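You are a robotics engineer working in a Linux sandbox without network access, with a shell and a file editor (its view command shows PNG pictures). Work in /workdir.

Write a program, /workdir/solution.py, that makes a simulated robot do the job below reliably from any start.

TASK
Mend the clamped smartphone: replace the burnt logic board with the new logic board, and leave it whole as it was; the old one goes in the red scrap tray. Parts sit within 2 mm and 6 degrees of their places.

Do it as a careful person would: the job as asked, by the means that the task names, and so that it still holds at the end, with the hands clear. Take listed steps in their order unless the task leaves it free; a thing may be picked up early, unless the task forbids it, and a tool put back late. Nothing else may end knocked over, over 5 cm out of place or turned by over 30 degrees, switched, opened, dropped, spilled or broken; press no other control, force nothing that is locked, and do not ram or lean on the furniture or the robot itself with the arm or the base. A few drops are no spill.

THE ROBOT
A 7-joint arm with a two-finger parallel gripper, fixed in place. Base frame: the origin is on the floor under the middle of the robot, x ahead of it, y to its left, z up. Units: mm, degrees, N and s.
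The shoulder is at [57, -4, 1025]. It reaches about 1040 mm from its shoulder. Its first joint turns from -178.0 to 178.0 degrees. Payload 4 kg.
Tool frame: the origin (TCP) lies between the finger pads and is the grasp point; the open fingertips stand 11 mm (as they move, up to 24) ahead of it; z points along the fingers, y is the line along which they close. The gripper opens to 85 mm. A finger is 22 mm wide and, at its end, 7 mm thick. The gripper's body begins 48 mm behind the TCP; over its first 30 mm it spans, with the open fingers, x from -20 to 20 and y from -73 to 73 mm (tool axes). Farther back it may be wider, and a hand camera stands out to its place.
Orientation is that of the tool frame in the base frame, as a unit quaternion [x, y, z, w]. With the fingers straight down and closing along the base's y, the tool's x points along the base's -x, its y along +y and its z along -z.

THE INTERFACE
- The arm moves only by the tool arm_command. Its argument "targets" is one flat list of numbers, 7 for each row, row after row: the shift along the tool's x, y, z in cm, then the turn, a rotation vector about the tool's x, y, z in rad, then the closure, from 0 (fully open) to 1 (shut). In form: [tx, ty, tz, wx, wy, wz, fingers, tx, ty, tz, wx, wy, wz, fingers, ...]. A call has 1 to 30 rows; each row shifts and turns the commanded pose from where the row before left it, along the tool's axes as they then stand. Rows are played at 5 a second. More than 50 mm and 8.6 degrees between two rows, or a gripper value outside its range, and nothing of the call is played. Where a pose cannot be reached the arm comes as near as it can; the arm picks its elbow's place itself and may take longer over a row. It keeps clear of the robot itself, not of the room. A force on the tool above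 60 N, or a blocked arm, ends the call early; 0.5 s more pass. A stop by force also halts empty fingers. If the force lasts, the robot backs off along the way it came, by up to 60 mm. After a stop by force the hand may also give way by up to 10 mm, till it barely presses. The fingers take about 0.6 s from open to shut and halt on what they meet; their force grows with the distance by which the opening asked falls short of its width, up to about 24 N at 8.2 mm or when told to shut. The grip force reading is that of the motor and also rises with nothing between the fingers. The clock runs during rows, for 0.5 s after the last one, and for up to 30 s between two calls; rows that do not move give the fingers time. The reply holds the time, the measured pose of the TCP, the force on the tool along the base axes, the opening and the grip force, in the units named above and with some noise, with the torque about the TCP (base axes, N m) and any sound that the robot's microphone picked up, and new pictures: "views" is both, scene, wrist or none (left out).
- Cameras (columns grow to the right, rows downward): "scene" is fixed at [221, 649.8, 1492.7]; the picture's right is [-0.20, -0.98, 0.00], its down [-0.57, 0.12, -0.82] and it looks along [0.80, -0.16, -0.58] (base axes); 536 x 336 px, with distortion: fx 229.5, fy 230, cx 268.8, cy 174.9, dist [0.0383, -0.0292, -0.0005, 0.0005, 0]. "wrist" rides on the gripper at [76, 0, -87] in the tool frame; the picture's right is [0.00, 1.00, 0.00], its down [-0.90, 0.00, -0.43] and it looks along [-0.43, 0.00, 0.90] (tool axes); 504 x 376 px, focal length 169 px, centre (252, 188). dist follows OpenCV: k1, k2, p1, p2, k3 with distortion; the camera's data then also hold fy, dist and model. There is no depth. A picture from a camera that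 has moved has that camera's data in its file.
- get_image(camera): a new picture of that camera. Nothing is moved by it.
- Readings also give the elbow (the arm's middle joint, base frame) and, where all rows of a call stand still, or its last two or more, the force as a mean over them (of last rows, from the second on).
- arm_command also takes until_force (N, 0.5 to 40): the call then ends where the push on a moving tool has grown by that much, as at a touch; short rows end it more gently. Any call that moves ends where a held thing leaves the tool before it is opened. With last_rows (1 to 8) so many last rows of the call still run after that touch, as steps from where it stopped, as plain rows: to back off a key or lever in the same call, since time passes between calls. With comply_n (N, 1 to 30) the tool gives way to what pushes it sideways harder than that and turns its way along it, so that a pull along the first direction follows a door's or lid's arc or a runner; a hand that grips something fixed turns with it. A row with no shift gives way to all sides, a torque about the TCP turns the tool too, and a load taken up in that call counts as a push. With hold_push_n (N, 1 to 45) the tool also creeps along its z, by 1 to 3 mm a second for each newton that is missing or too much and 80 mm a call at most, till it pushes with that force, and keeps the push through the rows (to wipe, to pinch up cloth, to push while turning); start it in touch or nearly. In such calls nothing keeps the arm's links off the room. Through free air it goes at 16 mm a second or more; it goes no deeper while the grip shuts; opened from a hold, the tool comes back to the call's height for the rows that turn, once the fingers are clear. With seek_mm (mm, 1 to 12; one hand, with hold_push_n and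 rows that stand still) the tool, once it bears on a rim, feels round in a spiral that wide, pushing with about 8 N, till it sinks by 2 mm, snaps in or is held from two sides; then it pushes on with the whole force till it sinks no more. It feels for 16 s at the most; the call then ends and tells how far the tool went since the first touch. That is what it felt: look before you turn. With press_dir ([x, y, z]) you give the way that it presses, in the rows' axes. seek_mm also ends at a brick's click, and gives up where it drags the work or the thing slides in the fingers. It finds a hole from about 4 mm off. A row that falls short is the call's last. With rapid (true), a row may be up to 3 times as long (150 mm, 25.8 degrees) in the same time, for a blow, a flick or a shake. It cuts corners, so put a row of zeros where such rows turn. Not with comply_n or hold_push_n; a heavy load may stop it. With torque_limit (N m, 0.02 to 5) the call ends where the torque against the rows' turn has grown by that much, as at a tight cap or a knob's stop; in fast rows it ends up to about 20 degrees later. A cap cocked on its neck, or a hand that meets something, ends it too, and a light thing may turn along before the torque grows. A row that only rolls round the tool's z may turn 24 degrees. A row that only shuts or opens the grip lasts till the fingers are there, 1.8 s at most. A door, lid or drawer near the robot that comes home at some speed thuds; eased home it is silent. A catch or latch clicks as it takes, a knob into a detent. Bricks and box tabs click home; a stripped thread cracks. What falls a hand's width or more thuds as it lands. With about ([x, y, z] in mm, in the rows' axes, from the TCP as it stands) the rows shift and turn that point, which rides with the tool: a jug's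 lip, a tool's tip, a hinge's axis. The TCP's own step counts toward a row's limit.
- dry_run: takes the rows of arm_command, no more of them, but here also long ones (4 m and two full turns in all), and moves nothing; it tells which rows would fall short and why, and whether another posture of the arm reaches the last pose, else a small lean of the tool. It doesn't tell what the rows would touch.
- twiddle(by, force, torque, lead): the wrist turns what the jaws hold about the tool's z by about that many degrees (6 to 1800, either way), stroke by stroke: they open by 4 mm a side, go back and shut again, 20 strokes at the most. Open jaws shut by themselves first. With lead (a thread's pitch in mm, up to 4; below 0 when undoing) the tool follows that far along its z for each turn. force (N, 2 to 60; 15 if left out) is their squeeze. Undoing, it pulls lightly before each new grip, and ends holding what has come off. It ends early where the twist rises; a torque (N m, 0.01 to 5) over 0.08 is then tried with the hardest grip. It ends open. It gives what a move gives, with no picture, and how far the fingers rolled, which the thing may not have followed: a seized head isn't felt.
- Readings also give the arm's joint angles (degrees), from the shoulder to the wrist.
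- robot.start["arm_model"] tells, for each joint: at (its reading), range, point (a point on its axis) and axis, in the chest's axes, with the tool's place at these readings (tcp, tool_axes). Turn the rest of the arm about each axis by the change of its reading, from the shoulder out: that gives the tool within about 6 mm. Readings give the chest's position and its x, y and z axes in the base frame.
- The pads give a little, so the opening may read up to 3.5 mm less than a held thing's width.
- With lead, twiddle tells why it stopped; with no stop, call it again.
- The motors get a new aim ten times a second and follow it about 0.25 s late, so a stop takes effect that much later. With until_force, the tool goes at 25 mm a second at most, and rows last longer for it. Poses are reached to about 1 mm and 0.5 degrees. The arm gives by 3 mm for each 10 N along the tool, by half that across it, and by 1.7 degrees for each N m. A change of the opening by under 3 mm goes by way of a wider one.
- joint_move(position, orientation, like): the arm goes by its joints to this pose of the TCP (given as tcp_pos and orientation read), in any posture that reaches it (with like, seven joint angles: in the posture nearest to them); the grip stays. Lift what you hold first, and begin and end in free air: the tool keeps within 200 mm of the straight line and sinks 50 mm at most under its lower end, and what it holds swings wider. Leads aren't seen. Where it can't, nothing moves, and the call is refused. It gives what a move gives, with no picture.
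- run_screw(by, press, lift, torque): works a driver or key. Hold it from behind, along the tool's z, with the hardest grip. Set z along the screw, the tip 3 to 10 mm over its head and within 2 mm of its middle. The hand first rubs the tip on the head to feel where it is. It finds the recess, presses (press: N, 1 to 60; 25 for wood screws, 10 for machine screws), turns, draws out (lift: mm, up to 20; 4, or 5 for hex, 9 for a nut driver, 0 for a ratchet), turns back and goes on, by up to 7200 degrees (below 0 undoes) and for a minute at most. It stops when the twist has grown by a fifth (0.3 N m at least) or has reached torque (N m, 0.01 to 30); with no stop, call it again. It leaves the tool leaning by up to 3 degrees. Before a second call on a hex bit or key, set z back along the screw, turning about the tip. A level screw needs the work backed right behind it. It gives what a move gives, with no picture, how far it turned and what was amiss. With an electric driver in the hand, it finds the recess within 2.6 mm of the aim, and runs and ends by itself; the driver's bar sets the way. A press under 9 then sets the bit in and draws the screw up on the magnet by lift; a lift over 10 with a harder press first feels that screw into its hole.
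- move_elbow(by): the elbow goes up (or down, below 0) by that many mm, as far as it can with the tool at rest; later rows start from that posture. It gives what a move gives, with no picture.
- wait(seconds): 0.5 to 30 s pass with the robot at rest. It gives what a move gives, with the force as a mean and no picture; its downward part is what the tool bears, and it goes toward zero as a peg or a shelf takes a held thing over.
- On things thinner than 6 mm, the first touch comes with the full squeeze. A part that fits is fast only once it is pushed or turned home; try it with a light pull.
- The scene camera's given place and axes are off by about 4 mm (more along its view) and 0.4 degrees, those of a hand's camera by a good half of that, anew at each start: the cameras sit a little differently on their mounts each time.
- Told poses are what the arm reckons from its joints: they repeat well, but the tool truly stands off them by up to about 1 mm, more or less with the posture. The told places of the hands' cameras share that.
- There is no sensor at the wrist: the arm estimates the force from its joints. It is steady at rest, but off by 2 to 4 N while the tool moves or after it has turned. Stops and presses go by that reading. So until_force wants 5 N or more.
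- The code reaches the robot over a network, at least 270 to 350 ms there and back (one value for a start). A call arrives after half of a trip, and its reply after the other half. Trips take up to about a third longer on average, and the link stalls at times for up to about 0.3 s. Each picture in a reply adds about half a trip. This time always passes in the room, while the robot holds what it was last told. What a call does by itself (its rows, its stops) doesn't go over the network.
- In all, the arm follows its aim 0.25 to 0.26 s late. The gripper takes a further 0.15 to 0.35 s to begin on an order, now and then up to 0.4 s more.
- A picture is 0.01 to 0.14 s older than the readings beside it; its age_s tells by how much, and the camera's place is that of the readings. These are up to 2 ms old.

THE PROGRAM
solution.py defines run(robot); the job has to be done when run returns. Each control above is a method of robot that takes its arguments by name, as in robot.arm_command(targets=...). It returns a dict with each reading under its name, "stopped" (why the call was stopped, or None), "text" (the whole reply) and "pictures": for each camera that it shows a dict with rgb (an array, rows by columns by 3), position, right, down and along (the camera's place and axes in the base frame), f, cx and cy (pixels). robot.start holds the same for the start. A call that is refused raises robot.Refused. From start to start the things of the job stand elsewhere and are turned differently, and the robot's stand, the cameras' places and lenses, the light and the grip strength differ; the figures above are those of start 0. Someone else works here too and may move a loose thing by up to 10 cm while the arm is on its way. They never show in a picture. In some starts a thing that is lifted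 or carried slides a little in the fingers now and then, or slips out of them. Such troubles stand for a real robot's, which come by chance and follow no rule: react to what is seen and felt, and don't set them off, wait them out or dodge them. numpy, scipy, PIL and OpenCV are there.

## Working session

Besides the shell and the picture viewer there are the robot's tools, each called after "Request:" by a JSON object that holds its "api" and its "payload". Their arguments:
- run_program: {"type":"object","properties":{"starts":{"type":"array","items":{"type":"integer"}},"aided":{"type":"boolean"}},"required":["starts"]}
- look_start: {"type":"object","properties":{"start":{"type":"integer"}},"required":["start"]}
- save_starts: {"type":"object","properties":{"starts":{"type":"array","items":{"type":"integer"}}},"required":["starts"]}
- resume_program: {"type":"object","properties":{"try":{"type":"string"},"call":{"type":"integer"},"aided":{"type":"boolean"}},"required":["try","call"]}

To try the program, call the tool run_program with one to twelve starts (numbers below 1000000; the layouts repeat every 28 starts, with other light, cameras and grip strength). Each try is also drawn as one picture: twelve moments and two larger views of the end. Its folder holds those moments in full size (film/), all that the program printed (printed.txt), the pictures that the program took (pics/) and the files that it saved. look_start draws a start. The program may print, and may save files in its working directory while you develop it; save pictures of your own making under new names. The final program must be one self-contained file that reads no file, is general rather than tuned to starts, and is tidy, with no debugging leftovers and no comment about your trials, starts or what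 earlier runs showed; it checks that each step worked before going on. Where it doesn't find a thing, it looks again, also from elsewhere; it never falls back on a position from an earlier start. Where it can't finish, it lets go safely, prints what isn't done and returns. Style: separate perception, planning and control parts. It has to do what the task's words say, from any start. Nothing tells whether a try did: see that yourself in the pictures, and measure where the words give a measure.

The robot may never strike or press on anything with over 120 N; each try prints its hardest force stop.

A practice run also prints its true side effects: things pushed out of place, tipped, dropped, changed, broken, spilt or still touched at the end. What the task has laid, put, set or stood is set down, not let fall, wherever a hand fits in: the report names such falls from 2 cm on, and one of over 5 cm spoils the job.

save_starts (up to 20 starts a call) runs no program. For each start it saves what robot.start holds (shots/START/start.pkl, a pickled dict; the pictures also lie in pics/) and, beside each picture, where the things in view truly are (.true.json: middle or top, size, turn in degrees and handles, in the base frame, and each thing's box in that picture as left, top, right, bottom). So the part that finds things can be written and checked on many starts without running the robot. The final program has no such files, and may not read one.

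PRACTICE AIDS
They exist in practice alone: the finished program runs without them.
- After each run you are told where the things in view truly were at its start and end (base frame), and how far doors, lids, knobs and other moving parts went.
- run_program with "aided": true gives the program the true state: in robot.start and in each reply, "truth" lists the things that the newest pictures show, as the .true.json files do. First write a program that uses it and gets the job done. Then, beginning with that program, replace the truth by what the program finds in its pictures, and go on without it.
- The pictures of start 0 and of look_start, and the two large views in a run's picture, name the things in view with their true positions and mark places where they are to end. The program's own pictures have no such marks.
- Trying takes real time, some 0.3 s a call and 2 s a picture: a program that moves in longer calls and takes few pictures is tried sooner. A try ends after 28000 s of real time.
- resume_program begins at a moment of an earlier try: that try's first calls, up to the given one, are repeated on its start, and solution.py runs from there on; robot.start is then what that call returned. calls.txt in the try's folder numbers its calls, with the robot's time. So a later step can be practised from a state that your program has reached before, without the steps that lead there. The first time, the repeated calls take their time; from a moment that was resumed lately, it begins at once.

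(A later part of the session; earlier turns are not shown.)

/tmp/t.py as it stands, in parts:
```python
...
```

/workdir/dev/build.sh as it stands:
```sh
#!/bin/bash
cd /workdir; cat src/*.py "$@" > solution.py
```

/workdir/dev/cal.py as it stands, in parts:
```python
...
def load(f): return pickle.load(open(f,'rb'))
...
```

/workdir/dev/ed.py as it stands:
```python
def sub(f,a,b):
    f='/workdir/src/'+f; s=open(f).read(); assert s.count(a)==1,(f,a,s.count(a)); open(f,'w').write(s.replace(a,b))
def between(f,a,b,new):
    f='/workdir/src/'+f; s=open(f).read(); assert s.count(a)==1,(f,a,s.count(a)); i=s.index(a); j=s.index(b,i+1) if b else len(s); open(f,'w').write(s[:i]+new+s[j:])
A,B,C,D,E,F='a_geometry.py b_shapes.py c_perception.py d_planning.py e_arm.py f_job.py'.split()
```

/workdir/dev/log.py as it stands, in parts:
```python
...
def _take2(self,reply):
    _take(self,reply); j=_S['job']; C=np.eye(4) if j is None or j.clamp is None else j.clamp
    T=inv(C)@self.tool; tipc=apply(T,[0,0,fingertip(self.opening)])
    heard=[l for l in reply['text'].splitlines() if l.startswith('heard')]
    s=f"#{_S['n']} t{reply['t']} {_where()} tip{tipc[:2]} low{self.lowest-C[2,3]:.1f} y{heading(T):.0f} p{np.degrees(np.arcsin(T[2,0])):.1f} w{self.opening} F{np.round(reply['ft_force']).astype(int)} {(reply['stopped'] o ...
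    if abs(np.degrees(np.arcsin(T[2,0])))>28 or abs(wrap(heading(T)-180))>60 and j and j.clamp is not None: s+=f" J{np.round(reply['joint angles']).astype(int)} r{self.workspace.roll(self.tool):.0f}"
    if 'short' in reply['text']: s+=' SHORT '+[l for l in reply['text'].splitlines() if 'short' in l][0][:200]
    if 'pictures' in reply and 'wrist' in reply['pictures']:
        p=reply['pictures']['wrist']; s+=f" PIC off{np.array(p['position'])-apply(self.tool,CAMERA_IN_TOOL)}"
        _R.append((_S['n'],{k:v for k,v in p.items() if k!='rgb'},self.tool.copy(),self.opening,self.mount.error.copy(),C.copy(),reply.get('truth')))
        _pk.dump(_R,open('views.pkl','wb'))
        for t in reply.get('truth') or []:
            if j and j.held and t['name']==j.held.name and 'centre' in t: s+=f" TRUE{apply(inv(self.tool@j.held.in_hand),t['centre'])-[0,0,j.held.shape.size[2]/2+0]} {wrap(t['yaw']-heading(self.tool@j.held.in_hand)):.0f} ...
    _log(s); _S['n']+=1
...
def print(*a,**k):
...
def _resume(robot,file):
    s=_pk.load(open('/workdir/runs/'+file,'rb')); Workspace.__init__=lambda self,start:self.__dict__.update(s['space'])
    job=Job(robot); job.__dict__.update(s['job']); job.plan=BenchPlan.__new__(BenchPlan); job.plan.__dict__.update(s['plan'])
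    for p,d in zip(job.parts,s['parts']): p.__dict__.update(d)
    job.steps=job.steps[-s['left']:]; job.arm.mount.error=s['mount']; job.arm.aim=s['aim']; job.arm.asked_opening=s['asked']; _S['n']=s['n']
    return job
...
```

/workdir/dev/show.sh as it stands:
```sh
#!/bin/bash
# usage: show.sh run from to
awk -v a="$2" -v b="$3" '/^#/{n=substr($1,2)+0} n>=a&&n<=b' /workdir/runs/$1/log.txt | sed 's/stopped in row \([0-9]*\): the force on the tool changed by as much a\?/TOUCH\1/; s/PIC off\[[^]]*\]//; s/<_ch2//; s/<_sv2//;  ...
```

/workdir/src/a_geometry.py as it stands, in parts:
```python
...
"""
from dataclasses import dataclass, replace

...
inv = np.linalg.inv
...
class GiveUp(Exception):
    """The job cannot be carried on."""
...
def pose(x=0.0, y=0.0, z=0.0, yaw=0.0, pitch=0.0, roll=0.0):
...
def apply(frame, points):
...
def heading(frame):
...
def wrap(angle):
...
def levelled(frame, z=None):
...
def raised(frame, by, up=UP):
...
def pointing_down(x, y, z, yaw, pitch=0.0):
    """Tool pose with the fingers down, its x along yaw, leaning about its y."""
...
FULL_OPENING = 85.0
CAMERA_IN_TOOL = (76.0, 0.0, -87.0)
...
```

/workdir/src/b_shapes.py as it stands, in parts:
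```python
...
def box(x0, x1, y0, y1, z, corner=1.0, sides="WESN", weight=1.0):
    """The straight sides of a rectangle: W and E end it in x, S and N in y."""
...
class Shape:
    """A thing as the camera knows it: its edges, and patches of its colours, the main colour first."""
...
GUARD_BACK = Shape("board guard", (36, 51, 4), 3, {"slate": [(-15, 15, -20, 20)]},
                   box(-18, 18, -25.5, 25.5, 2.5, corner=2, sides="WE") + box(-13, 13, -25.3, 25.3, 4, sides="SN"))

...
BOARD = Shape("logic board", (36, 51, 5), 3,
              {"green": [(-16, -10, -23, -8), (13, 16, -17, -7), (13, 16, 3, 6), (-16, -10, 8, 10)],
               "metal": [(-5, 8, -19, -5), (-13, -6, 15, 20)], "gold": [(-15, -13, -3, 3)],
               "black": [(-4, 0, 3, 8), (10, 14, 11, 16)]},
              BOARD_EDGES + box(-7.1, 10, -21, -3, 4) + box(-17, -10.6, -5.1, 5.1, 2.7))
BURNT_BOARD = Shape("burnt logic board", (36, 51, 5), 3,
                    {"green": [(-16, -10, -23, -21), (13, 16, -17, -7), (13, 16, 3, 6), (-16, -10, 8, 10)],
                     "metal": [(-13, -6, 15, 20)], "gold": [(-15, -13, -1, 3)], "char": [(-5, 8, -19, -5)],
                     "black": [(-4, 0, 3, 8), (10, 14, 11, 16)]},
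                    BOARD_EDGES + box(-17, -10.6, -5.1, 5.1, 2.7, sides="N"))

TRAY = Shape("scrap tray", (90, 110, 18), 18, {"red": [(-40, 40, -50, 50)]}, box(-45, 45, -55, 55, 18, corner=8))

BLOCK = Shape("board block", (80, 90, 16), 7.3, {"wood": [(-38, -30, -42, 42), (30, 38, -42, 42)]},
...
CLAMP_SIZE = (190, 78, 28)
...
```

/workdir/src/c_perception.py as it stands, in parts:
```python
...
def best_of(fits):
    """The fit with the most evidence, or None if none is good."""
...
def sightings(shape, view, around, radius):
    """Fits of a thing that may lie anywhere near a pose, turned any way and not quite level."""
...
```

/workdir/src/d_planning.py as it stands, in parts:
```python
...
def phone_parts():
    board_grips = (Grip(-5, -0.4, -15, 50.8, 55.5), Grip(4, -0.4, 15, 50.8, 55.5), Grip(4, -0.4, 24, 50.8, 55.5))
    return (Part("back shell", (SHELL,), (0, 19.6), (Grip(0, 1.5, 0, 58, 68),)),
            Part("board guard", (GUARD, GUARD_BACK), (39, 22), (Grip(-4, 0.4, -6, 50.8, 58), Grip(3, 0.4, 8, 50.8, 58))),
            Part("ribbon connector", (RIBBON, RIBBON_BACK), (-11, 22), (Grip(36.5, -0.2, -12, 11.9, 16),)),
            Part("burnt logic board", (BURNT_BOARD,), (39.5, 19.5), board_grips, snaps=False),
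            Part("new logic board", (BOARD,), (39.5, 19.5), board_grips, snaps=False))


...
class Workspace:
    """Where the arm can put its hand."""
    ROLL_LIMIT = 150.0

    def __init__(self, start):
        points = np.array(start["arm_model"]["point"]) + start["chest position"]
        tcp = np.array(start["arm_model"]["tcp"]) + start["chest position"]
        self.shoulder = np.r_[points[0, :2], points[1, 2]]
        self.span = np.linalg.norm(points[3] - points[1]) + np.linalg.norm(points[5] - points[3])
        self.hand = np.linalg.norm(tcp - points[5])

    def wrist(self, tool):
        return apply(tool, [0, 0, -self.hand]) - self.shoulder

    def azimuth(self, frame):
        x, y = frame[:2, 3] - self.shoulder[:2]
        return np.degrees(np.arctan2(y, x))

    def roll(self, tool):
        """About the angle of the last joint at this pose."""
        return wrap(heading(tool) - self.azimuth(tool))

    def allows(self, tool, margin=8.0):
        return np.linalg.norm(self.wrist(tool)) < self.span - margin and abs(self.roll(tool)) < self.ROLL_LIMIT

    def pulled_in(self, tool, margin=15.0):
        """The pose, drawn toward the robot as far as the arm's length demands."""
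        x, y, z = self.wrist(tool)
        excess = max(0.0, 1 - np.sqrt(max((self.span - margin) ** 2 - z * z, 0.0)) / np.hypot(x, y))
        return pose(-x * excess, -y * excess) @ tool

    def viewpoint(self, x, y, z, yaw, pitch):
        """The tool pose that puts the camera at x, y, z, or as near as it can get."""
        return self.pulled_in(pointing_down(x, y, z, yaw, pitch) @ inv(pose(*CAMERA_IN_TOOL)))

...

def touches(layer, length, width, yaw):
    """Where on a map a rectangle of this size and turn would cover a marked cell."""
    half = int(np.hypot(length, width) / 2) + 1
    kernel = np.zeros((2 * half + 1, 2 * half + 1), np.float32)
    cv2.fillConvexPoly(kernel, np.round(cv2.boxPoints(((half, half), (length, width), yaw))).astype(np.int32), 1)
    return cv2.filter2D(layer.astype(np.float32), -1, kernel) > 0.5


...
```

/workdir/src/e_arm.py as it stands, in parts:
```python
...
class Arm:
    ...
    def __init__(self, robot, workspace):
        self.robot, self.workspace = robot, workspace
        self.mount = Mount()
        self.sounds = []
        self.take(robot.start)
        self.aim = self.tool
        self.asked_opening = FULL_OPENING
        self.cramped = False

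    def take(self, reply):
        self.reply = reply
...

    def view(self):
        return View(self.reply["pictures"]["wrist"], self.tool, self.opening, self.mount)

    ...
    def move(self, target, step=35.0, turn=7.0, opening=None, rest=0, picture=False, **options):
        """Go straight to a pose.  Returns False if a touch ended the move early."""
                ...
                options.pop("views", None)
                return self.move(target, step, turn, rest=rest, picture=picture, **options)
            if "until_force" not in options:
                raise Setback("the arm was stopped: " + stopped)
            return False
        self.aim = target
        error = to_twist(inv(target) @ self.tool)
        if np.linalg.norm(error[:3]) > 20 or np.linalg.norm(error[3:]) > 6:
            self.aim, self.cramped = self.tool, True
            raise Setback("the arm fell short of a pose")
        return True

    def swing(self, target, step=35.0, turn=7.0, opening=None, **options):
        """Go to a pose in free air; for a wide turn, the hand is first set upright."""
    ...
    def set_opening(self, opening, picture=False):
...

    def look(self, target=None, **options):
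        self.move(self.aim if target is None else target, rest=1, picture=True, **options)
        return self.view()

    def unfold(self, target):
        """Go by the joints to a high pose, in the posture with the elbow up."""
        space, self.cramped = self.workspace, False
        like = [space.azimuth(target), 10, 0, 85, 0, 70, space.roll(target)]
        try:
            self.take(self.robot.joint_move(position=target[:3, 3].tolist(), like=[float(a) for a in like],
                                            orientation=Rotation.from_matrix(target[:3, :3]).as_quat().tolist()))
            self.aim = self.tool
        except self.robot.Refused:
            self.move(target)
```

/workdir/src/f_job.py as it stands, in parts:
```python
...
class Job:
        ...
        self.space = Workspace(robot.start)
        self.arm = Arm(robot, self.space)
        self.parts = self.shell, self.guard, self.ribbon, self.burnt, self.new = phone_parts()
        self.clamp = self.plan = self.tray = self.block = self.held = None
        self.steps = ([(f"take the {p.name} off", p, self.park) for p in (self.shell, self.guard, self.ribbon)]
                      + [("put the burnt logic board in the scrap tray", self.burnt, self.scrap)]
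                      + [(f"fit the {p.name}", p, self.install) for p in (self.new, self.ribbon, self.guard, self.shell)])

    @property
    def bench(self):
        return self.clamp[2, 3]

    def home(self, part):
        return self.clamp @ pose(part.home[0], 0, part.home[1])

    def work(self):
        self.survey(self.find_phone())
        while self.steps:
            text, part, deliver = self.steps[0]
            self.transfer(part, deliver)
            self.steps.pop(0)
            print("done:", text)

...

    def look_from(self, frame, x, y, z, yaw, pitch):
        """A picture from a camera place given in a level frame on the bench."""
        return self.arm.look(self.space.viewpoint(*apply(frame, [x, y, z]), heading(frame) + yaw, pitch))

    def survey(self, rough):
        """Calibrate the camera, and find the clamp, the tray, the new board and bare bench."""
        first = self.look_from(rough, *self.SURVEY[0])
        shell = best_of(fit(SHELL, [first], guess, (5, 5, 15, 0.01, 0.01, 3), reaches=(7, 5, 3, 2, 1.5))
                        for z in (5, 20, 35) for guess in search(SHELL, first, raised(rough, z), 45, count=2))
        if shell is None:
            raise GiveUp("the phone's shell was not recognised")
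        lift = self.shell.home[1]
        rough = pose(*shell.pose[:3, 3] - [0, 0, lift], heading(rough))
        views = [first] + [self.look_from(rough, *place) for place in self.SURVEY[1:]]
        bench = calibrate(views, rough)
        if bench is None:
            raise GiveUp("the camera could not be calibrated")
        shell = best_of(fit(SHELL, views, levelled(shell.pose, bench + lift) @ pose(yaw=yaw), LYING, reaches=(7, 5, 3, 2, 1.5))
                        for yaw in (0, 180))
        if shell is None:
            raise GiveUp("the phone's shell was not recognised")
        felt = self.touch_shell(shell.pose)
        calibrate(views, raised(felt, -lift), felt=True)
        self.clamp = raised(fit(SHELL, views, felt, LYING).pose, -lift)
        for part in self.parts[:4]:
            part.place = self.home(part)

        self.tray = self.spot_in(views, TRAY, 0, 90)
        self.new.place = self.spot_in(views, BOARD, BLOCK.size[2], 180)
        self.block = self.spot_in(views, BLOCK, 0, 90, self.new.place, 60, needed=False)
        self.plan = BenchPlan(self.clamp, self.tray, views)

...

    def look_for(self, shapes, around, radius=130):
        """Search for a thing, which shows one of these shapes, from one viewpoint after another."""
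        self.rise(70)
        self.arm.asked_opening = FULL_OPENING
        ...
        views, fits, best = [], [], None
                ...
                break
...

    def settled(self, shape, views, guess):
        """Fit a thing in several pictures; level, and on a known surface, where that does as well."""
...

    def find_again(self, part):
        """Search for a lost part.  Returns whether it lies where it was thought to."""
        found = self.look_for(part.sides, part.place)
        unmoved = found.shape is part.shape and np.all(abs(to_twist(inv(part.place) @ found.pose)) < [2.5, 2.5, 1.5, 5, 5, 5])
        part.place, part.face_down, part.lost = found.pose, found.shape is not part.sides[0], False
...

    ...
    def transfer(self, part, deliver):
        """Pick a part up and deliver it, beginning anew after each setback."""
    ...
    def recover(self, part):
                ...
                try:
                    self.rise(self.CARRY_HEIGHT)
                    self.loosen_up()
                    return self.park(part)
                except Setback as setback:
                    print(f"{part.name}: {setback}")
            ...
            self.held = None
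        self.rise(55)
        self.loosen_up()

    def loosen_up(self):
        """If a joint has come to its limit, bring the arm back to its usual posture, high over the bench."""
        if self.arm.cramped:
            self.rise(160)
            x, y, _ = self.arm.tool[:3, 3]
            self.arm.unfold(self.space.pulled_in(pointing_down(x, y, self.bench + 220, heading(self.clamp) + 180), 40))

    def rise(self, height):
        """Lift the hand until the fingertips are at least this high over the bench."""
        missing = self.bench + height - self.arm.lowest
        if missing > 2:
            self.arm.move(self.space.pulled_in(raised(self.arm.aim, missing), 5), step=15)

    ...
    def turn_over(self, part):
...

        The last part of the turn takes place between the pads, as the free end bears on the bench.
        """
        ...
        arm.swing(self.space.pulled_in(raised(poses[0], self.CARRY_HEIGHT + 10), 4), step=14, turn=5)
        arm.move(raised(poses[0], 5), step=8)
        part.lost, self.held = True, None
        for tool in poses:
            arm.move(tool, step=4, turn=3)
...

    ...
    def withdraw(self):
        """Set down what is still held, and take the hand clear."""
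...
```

```bash
cd /workdir && cat > /tmp/e.py <<'E'
exec(open('dev/ed.py').read())
sub(B,'''box(-18, 18, -25.5, 25.5, 2.5, corner=2, sides="WE") + box(-13, 13, -25.3, 25.3, 4, sides="SN"))''',
'''box(-18, 18, -25, 25, 1.5, corner=2, sides="WE") + box(-13, 13, -25, 25, 3.5, sides="SN"))''')
sub(B,'''
TRAY = Shape''','''BOARD_BACK = Shape("logic board", (36, 51, 5), 4, {"green": [(15, 16, -18, 18)], "metal": [(-14, 10, -21, 21)]},
                   box(-17.7, 13, -24.6, 24.6, 4.5) + box(13, 18.2, -20.4, 20.4, 3.5, sides="ESN"))

TRAY = Shape''')
sub(D,'(BURNT_BOARD,)','(BURNT_BOARD, BOARD_BACK)')
sub(D,'(BOARD,)','(BOARD, BOARD_BACK)')
between(D,'''    ROLL_LIMIT = 150.0''','''    def azimuth''','''    ROLL_LIMIT = 150.0

    def __init__(self, start):
        points = np.array(start["arm_model"]["point"]) + start["chest position"]
        tcp = np.array(start["arm_model"]["tcp"]) + start["chest position"]
        self.shoulder = np.r_[points[0, :2], points[1, 2]]
        self.upper_arm, self.forearm = np.linalg.norm(points[[3, 5]] - points[[1, 3]], axis=1)
        self.span = self.upper_arm + self.forearm
        self.hand = np.linalg.norm(tcp - points[5])

    def wrist(self, tool):
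        return apply(tool, [0, 0, -self.hand]) - self.shoulder

''')
between(D,'''    def allows(''','''    def pulled_in''','''    def bend(self, tool):
        """About the angle between forearm and hand.  With a straight wrist, the joints would have to spin."""
        x, y, z = wrist = self.wrist(tool)
        reach, out = np.linalg.norm(wrist), np.hypot(x, y)
        sag = np.arccos(np.clip((reach ** 2 + self.forearm ** 2 - self.upper_arm ** 2) / (2 * reach * self.forearm), -1, 1))
        return np.degrees(np.arctan2(z, out) - sag + np.arctan2(tool[:2, 2] @ [-x, -y] / out, -tool[2, 2])) + 90

    def allows(self, tool, margin=8.0):
        return (np.linalg.norm(self.wrist(tool)) < self.span - margin
                and abs(self.roll(tool)) < self.ROLL_LIMIT and self.bend(tool) > 12)

''')
between(D,'''    def viewpoint(''','''def touches''','''    def viewpoint(self, frame, x, y, z, yaw, pitch):
        """The tool pose for a camera place given in a level frame, or one with a like view that suits the arm."""
        for lean in np.linspace(pitch, min(pitch, 0), 6):
            ahead = z * np.tan(np.radians(pitch - lean))
            camera = frame @ pose(x, y, z, yaw) @ pointing_down(ahead, 0, 0, 0, lean)
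            tool = self.pulled_in(camera @ inv(pose(*CAMERA_IN_TOOL)))
            if self.bend(tool) > 18:
                break
        return tool

    def lookout(self, azimuth):
        """A high pose near the robot from which the camera looks down and outward."""
        return self.viewpoint(pose(*self.shoulder, azimuth), 420, 0, 190, 0, 25)


''')
sub(E,'''        self.cramped = False

    def take''','''        self.fell_short = False

    def take''')
sub(E,'self.aim, self.cramped = self.tool, True','self.aim, self.fell_short = self.tool, True')
sub(E,'''    def view(self):''','''    @property
    def cramped(self):
        """Whether a joint has come to its limit, or the wrist has flipped over."""
        joints = self.reply["joint angles"]
        return self.fell_short or abs(wrap(joints[6] - self.workspace.roll(self.tool))) > 75

    def view(self):''')
sub(E,'''        self.move(self.aim if target is None else target, rest=1, picture=True, **options)''','''        self.swing(target, rest=1, picture=True, **options)''')
sub(E,'def look(self, target=None, **options):','def look(self, target, **options):')
sub(E,'space, self.cramped = self.workspace, False','space, self.fell_short = self.workspace, False')
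between(F,'''    def look_from(''','''    def survey''','''    def look_from(self, frame, *place):
        return self.arm.look(self.space.viewpoint(frame, *place))

''')
between(F,'''    def look_for(''','''    def settled''','''    def look_for(self, shapes, around, radius=130, plausible=lambda found: True):
        """Search for a thing from one viewpoint after another.  Of its shapes, the first is the one expected."""
        self.rise(70)
        self.arm.asked_opening = FULL_OPENING
        frame = pose(*around[:2, 3], self.bench, self.space.azimuth(around) - 90)
        views, leads, best = [], {shape: [] for shape in shapes}, None
        for place in self.LOOKOUTS:
            views.append(self.look_from(frame, *place))
            self.loosen_up()
            checked = [self.settled(f.shape, views[-3:], f.pose) for fits in leads.values() for f in fits]
            best = best_of([f for f in checked if f.sure and plausible(f)] + ([best] if best else []))
            if best and best.edges + best.colour > 1.6 and (best.shape is shapes[0] or len(views) > 3):
                break
            for shape in shapes:
                fits = [f for z in (0, 12, 24) for f in sightings(shape, views[-1], levelled(around, self.bench + z), radius)]
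                fits = [f for f in leads[shape] + fits if f.edges > 0.4 and plausible(f)]
                leads[shape] = sorted(fits, key=lambda f: -f.score)[:5]
        if best is None:
            raise GiveUp(f"the {shapes[0].name} was not found")
        return best

''')
sub(F,'''        found = self.look_for(part.sides, part.place)
''','''        taken = [(self.clamp, CLAMP_SIZE)] + [(p.place, p.shape.size) for p in self.parts if p is not part]

        def plausible(found):
            """An underside has few marks, so it counts only away from the things that resemble it."""
            return found.shape is part.sides[0] or not any(
                np.all(abs((inv(frame) @ found.pose)[:2, 3]) < np.divide(size[:2], 2)) for frame, size in taken)

        found = self.look_for(part.sides, part.place, plausible=plausible)
''')
between(F,'''    def loosen_up(''','''    def rise''','''    def loosen_up(self):
        """Bring a cramped arm back to its usual posture, high over the bench."""
        if not self.arm.cramped:
            return
        for _ in range(4):
            with suppress(Setback):
                self.rise(160)
        x, y, _ = self.arm.tool[:3, 3]
        self.arm.unfold(self.space.pulled_in(pointing_down(x, y, self.bench + 220, heading(self.clamp) + 180), 40))

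''')
sub(F,'''        self.rise(55)
        self.loosen_up()
''','''        self.loosen_up()
        self.rise(55)
''')
sub(F,'''                    self.rise(self.CARRY_HEIGHT)
                    self.loosen_up()
''','''                    self.loosen_up()
                    self.rise(self.CARRY_HEIGHT)
''')
sub(A,'from dataclasses import dataclass, replace','from contextlib import suppress\nfrom dataclasses import dataclass')
sub(F,'''        The last part of the turn takes place between the pads, as the free end bears on the bench.''','''        The last part of the turn takes place between the pads, in a light grip, as the free end bears on the bench.''')
sub(F,'''        arm.move(raised(poses[0], 5), step=8)
''','''        arm.move(raised(poses[0], 5), step=8)
        arm.set_opening(part.held_by.width - 4)
''')
E
python3 /tmp/e.py; grep -n "replace(" src/*.py; grep -n "\.look(" src/*.py | cut -c1-150
sed -i "s/    if abs(np.degrees(np.arcsin(T\[2,0\])))>28 or abs(wrap(heading(T)-180))>60 and j and j.clamp is not None: s+=/    if abs(np.degrees(np.arcsin(T[2,0])))>28 or abs(wrap(heading(T)-180))>60 or 'look_from' in s: s+=/; s/ r{self.workspace.roll(self.tool):.0f}\"/ r{self.workspace.roll(self.tool):.0f} b{self.workspace.bend(self.tool):.0f}\"/" dev/log.py
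cat > /tmp/a.py <<'E'
exec(open('dev/t.py').read())
for st in range(28):
    S=pickle.load(open(f'shots/{st}/start.pkl','rb')); sp=Workspace(S)
    T=[t for f in glob.glob(f'shots/{st}/**/*.true.json',recursive=True) for t in (lambda j: j if isinstance(j,list) else j.get('things',[]))(json.load(open(f)))]
    sh=[t for t in T if t['name']=='back shell']
    if not sh: print(st,'no truth'); continue
    c=sh[0].get('centre') or sh[0].get('middle'); C=pose(c[0],c[1],760,-45)
    out=[]
    for pl in Job.SURVEY:
        t=sp.viewpoint(C,*pl); out.append('%d/%d'%(round(np.degrees(np.arcsin(t[2,0]))),sp.bend(t)))
    print(st,*out)
E
python3 /tmp/a.py
```

```text
src/f_job.py:52:            found = candidates(arm.look(space.lookout(np.clip(azimuth + turn, -150, 150))))
src/f_job.py:60:        return self.arm.look(self.space.viewpoint(frame, *place))
src/f_job.py:280:            seen = fit(part.shape, [arm.look(hover, step=15, opening=grip.opening)], part.place, LYING)
src/f_job.py:378:        seen = fit(part.shape, [arm.look(self.space.pulled_in(raised(arm.aim, 14), 4), step=8)], part.place, LYING)
src/f_job.py:454:            arm.look(self.tool_for(part, above), step=5)
0 25/18 20/20 20/18 0/58 25/69 0/68 -10/64 0/71
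1 25/18 20/25 15/26 0/59 25/61 0/72 -10/68 0/71
2 25/18 20/22 15/27 0/58 25/65 0/69 -10/66 0/71
3 20/25 15/24 15/25 0/52 25/66 0/59 -10/56 0/63
4 20/25 15/24 15/25 0/52 25/66 0/59 -10/56 0/63
5 20/21 15/21 15/18 0/46 25/56 0/53 -10/51 0/55
6 20/25 15/24 15/25 0/52 25/67 0/59 -10/56 0/63
7 20/28 20/22 15/27 0/58 25/65 0/69 -10/66 0/71
8 25/18 20/25 15/26 0/59 25/61 0/72 -10/68 0/71
9 20/25 20/21 15/21 0/52 25/55 0/63 -10/61 0/62
10 20/21 15/21 15/18 0/46 25/56 0/53 -10/51 0/55
11 25/18 20/22 15/27 0/58 25/65 0/69 -10/66 0/71
12 25/18 20/22 15/27 0/58 25/65 0/69 -10/66 0/71
13 20/22 15/19 15/21 0/47 25/61 0/52 -10/50 0/56
14 25/18 20/25 15/26 0/59 25/61 0/72 -10/68 0/71
15 25/18 20/22 15/27 0/58 25/65 0/69 -10/66 0/71
16 20/21 15/21 15/18 0/46 25/56 0/53 -10/51 0/55
17 20/26 20/24 15/21 0/54 25/52 0/66 -10/64 0/63
18 20/24 20/18 15/21 0/52 25/58 0/61 -10/59 0/62
19 20/24 20/18 15/21 0/52 25/58 0/61 -10/59 0/62
20 20/24 15/25 15/23 0/52 25/62 0/60 -10/57 0/62
21 20/25 20/21 15/21 0/53 25/55 0/63 -10/61 0/62
22 25/20 25/20 15/26 0/60 25/59 0/75 -10/71 0/73
23 20/24 15/25 15/23 0/52 25/62 0/60 -10/57 0/62
24 20/28 20/22 15/27 0/58 25/65 0/69 -10/66 0/71
25 25/18 20/22 15/27 0/58 25/65 0/69 -10/66 0/71
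26 20/21 15/23 10/27 0/46 25/52 0/54 -10/52 0/55
27 25/22 25/20 20/21 0/66 25/70 0/85 -10/78 0/85
```

```bash
cd /workdir && ls runs/030_start7/*.pkl && cat > dev/x.py <<'E'
def run(robot):
    self=_resume(robot,'030_start7/state_180.pkl')
    while self.steps:
        text, part, deliver = self.steps[0]
        self.transfer(part, deliver); self.steps.pop(0); print("done:", text)
    self.withdraw()
E
dev/build.sh dev/log.py dev/x.py
```

```text
runs/030_start7/state_180.pkl
runs/030_start7/views.pkl
```

Request:
{"api": "resume_program", "payload": {"try": "030_start7", "call": 180, "aided": true}}

```text
start 7: the program crashed; ended at 381 s after 0 calls; force stops 0; side effects: none; picture: runs/031_start7/film.png
truly, at the start (base frame, mm): new logic board middle [358.0, 601.0, 779.0], turned -51.0 degrees; back shell middle [516.0, 474.0, 784.0], turned -45.0 degrees; red scrap tray top [627.0, 342.0, 764.0], turned -45.0 degrees; small block rest middle [358.0, 601.0, 768.0], turned -51.0 degrees
truly, at the end (base frame, mm): new logic board middle [455.0, 620.0, 762.0], turned -4.0 degrees; ribbon connector middle [321.0, 538.0, 761.0], turned -45.0 degrees; board guard middle [381.0, 491.0, 762.0], turned -47.0 degrees; back shell middle [454.0, 412.0, 764.0], turned -45.0 degrees; burnt logic board middle [614.0, 345.0, 767.0], turned -46.0 degrees; red scrap tray top [627.0, 341.0, 764.0], turned -45.0 degrees; small block rest middle [358.0, 601.0, 768.0], turned -51.0 degrees; ribbed rest middle [599.0, 528.0, 768.0], turned -45.0 degrees; red scrap tray middle [627.0, 341.0, 769.0], turned -45.0 degrees
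Traceback (most recent call last):
  File "solution.py", line 1575, in run
    self=_resume(robot,'030_start7/state_180.pkl')
  File "solution.py", line 1563, in _resume
    job=Job(robot); job.__dict__.update(s['job']); job.plan=BenchPlan.__new__(BenchPlan); job.plan.__dict__.update(s['plan'])
  File "solution.py", line 1537, in _init2
    def _init2(self,robot): _init(self,robot); _S['job']=self
                            ~~~~~^^^^^^^^^^^^
  File "solution.py", line 1009, in __init__
    self.arm = Arm(robot, self.space)
               ~~~^^^^^^^^^^^^^^^^^^^
  File "solution.py", line 855, in __init__
    self.take(robot.start)
    ~~~~~~~~~^^^^^^^^^^^^^
  File "solution.py", line 1521, in _take2
    if abs(np.degrees(np.arcsin(T[2,0])))>28 or abs(wrap(heading(T)-180))>60 or 'look_from' in s: s+=f" J{np.round(reply['joint angles']).astype(int)} r{self.workspace.roll(self.tool):.0f} b{self.workspace.bend(self.tool):.0f}"
                                                                                                                                                                                               ~~~~~~~~~~~~~~~~~~~^^^^^^^^^^^
  File "solution.py", line 756, in bend
    sag = np.arccos(np.clip((reach ** 2 + self.forearm ** 2 - self.upper_arm ** 2) / (2 * reach * self.forearm), -1, 1))
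                                          ^^^^^^^^^^^^
AttributeError: 'Workspace' object has no attribute 'forearm'
```

```bash
cd /workdir && python3 - <<'E'
s=open('dev/log.py').read()
s=s.replace("Workspace.__init__=lambda self,start:self.__dict__.update(s['space'])","Workspace.__init__=lambda self,start:self.__dict__.update({'upper_arm':421.,'forearm':314.3},**s['space'])")
open('dev/log.py','w').write(s)
E
dev/build.sh dev/log.py dev/x.py
```

```text
(no output)
```

Request:
{"api": "resume_program", "payload": {"try": "030_start7", "call": 180, "aided": true}}

```text
start 7: the program ran to its end; ended at 957 s after 241 calls; force stops 0; side effects: none; picture: runs/032_start7/film.png
truly, at the start (base frame, mm): new logic board middle [358.0, 601.0, 779.0], turned -51.0 degrees; back shell middle [516.0, 474.0, 784.0], turned -45.0 degrees; red scrap tray top [627.0, 342.0, 764.0], turned -45.0 degrees; small block rest middle [358.0, 601.0, 768.0], turned -51.0 degrees
truly, at the end (base frame, mm): back shell middle [516.0, 474.0, 784.0], turned -45.0 degrees; burnt logic board middle [614.0, 345.0, 767.0], turned -46.0 degrees; red scrap tray top [627.0, 341.0, 764.0], turned -45.0 degrees; ribbed rest middle [599.0, 528.0, 768.0], turned -45.0 degrees; red scrap tray middle [627.0, 341.0, 769.0], turned -45.0 degrees; data cable USB plug middle [555.0, 653.0, 764.0], turned -45.0 degrees; soldering iron cord middle [629.0, 631.0, 765.0]; small block rest middle [358.0, 601.0, 768.0], turned -51.0 degrees; soldering iron middle [796.0, 563.0, 785.0], turned 45.0 degrees; soldering station middle [617.0, 742.0, 783.0], turned -45.0 degrees; sim tray middle [543.0, 749.0, 761.0], turned -124.0 degrees; iron rest middle [788.0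, 555.0, 776.0], turned -45.0 degrees; stencil pouch middle [572.0, 799.0, 761.0], turned -134.0 degrees; soldering tile middle [891.0, 453.0, 761.0], turned -45.0 degrees; glass dish middle [849.0, 707.0, 776.0], turned -45.0 degrees; data cable middle [359.0, 844.0, 762.0]
truly, parts that move: soldering station dial turns from 0 (shut) to 140 (open) degrees: 0 at the start, 0 to 0 on the way, 0 at the end; hot plate dial turns from 0 (shut) to 140 (open) degrees: 0 at the start, 0 to 0 on the way, 0 at the end; tweezer leg turns from 0 (shut) to 3 (open) degrees: -0 at the start, -0 to -0 on the way, -0 at the end
done: fit the new logic board
done: fit the ribbon connector
board guard: it slipped out of the fingers
board guard: it slipped out of the fingers
done: fit the board guard
done: fit the back shell
```

```bash
cd /workdir && W=200 dev/show.sh 032_start7 0 500 | grep "grip\|found\|\*\*\*\|let_go<\|turn_over<tr\|heard\|slip\|left the\|SHORT\|unfold\|in hand" | grep -v "fit \(.*\)let_go" | awk '/turn_over/{c++; if(c%11!=9) next} /let_go/{if(!/set_opening/) next} /in hand/{if(last==$0) next; last=$0} {print}' | cut -c1-190; python3 dev/sum.py 032
```

```text
 found new logic board DOWN [-146.7 59 0 0 0 41.4] truth [-146.8 59.9 2.8] yaw41 tilt177
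 grip new logic board DOWN [-146.7 59 0 0 0 41.4] (-8.0, 0, 58, 180) overlap -0.0
 in hand vs nominal [0.7 -0.1 -1.1 -0.1 0.1 0.4]
#214 t475.5 turn_over<transfer tip[-161.2 43.3] low21.8 y-139 p3.3 w58.0 F[-2 0 1] 
 found new logic board [-146.1 59 0 0 0 43.6] truth [-146.1 59.2 3.8] yaw43 tilt0
 grip new logic board [-146.1 59 0 0 0 43.6] (-5, -0.4, -15, 0.0) overlap 0.4
 in hand vs nominal [0.2 -0.1 -0.8 -0.1 0.3 -0.5]
*** done: fit the new logic board
 grip ribbon connector [-183 -93.4 0 0 0 -0.1] (36.5, -0.2, -12, 0.0) overlap 0.2
 in hand vs nominal [-0.3 -0.3 -0.2 -0.1 -0.1 0.7]
#262 t569.8 feel_down<push_home tip[33.4 0.1] low22.3 y179 p-11.8 w12.0 F[0 0 1] TOUCH10 ['heard: snap']
*** done: fit the ribbon connector
 found board guard DOWN [-108.1 -84.6 0 0 0 178.1] truth [-107.4 -83.6 2.8] yaw-2 tilt180
 grip board guard DOWN [-108.1 -84.6 0 0 0 178.1] (-4, 0.4, -6, 0.0) overlap -0.4
 in hand vs nominal [0.3 0.3 0.1 0 -0.1 0 ]
#286 t641.9 swing<carry tip[-125.9 -81.7] low31.6 y180 p-5.9 w32.5 F[-2 -2 0] stopped in row 8: the held thing left the tool; the commande TRUE[1.8 11.3 -32.8] 175 tilt180/0
*** board guard: it slipped out of the fingers
 found board guard DOWN [-128.4 -70.7 0 0 0 -4.7] truth [-128 -70.2 2.8] yaw175 tilt180
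 grip board guard DOWN [-128.4 -70.7 0 0 0 -4.7] (-4, 0.4, -6, 0.0) overlap -0.4
 in hand vs nominal [-1.1 -0.2 0.1 -0.1 0.2 0.4]
#306 t703.3 swing<carry tip[-200.2 -73 ] low33.3 y-164 p-6.0 w42.5 F[-1 -1 2] stopped in row 7: the held thing left the tool; the commande TRUE[17.3 -7.3 -26.4] -167 tilt168/0
*** board guard: it slipped out of the fingers
 found board guard DOWN [-186.7 -76.4 6.1 5 16.4 -149.9] truth [-186.6 -76.8 9.8] yaw-151 tilt168
 grip board guard DOWN [-186.7 -76.4 6.1 5 16.4 -149.9] (-4, 0.4, -6, 0.0) overlap -1.0
 in hand vs nominal [0.8 0 -0.7 -0.1 -0.2 -2 ]
 grip board guard DOWN [-293.5 -74.8 0 0 0 42.5] (-8.0, 0, 58, 180) overlap -0.0
 in hand vs nominal [1.3 0.4 -0.2 -0.2 0.2 0.3]
 found board guard [-291.6 -71.2 0 0 0 41.9] truth [-291.3 -71.4 2.8] yaw42 tilt0
 grip board guard [-291.6 -71.2 0 0 0 41.9] (-4, 0.4, -6, 0.0) overlap -0.4
 in hand vs nominal [0.1 0.1 0.1 0.2 0.2 0.1]
#389 t903.6 feel_down<push_home tip[43.4 0.2] low22.4 y-180 p-6.4 w50.8 F[0 0 0] TOUCH8 ['heard: snap']
*** done: fit the board guard
 grip back shell [0 -87.1 0 0 0 0 ] (0, 1.5, 0, 0.0) overlap -1.5
 in hand vs nominal [-0.2 0.1 -0.1 0 0 -0.2]
#414 t944.8 feel_down<push_home tip[0.8 0.1] low20.5 y-180 p0.0 w58.0 F[0 0 1] TOUCH13 ['heard: snap']
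*** done: fit the back shell
032_start7 t956.6 board @42,1 | conne @35,0 | guard #286!board guard: it slipped out of the fingers #306!board guard: it slipped out of the fingers @-291,-72 @44,0 | shell @1,0 
```

```bash
cd /workdir && dev/build.sh dev/log.py && rm -rf /tmp/src_033 && cp -r src /tmp/src_033
```

```text
(no output)
```

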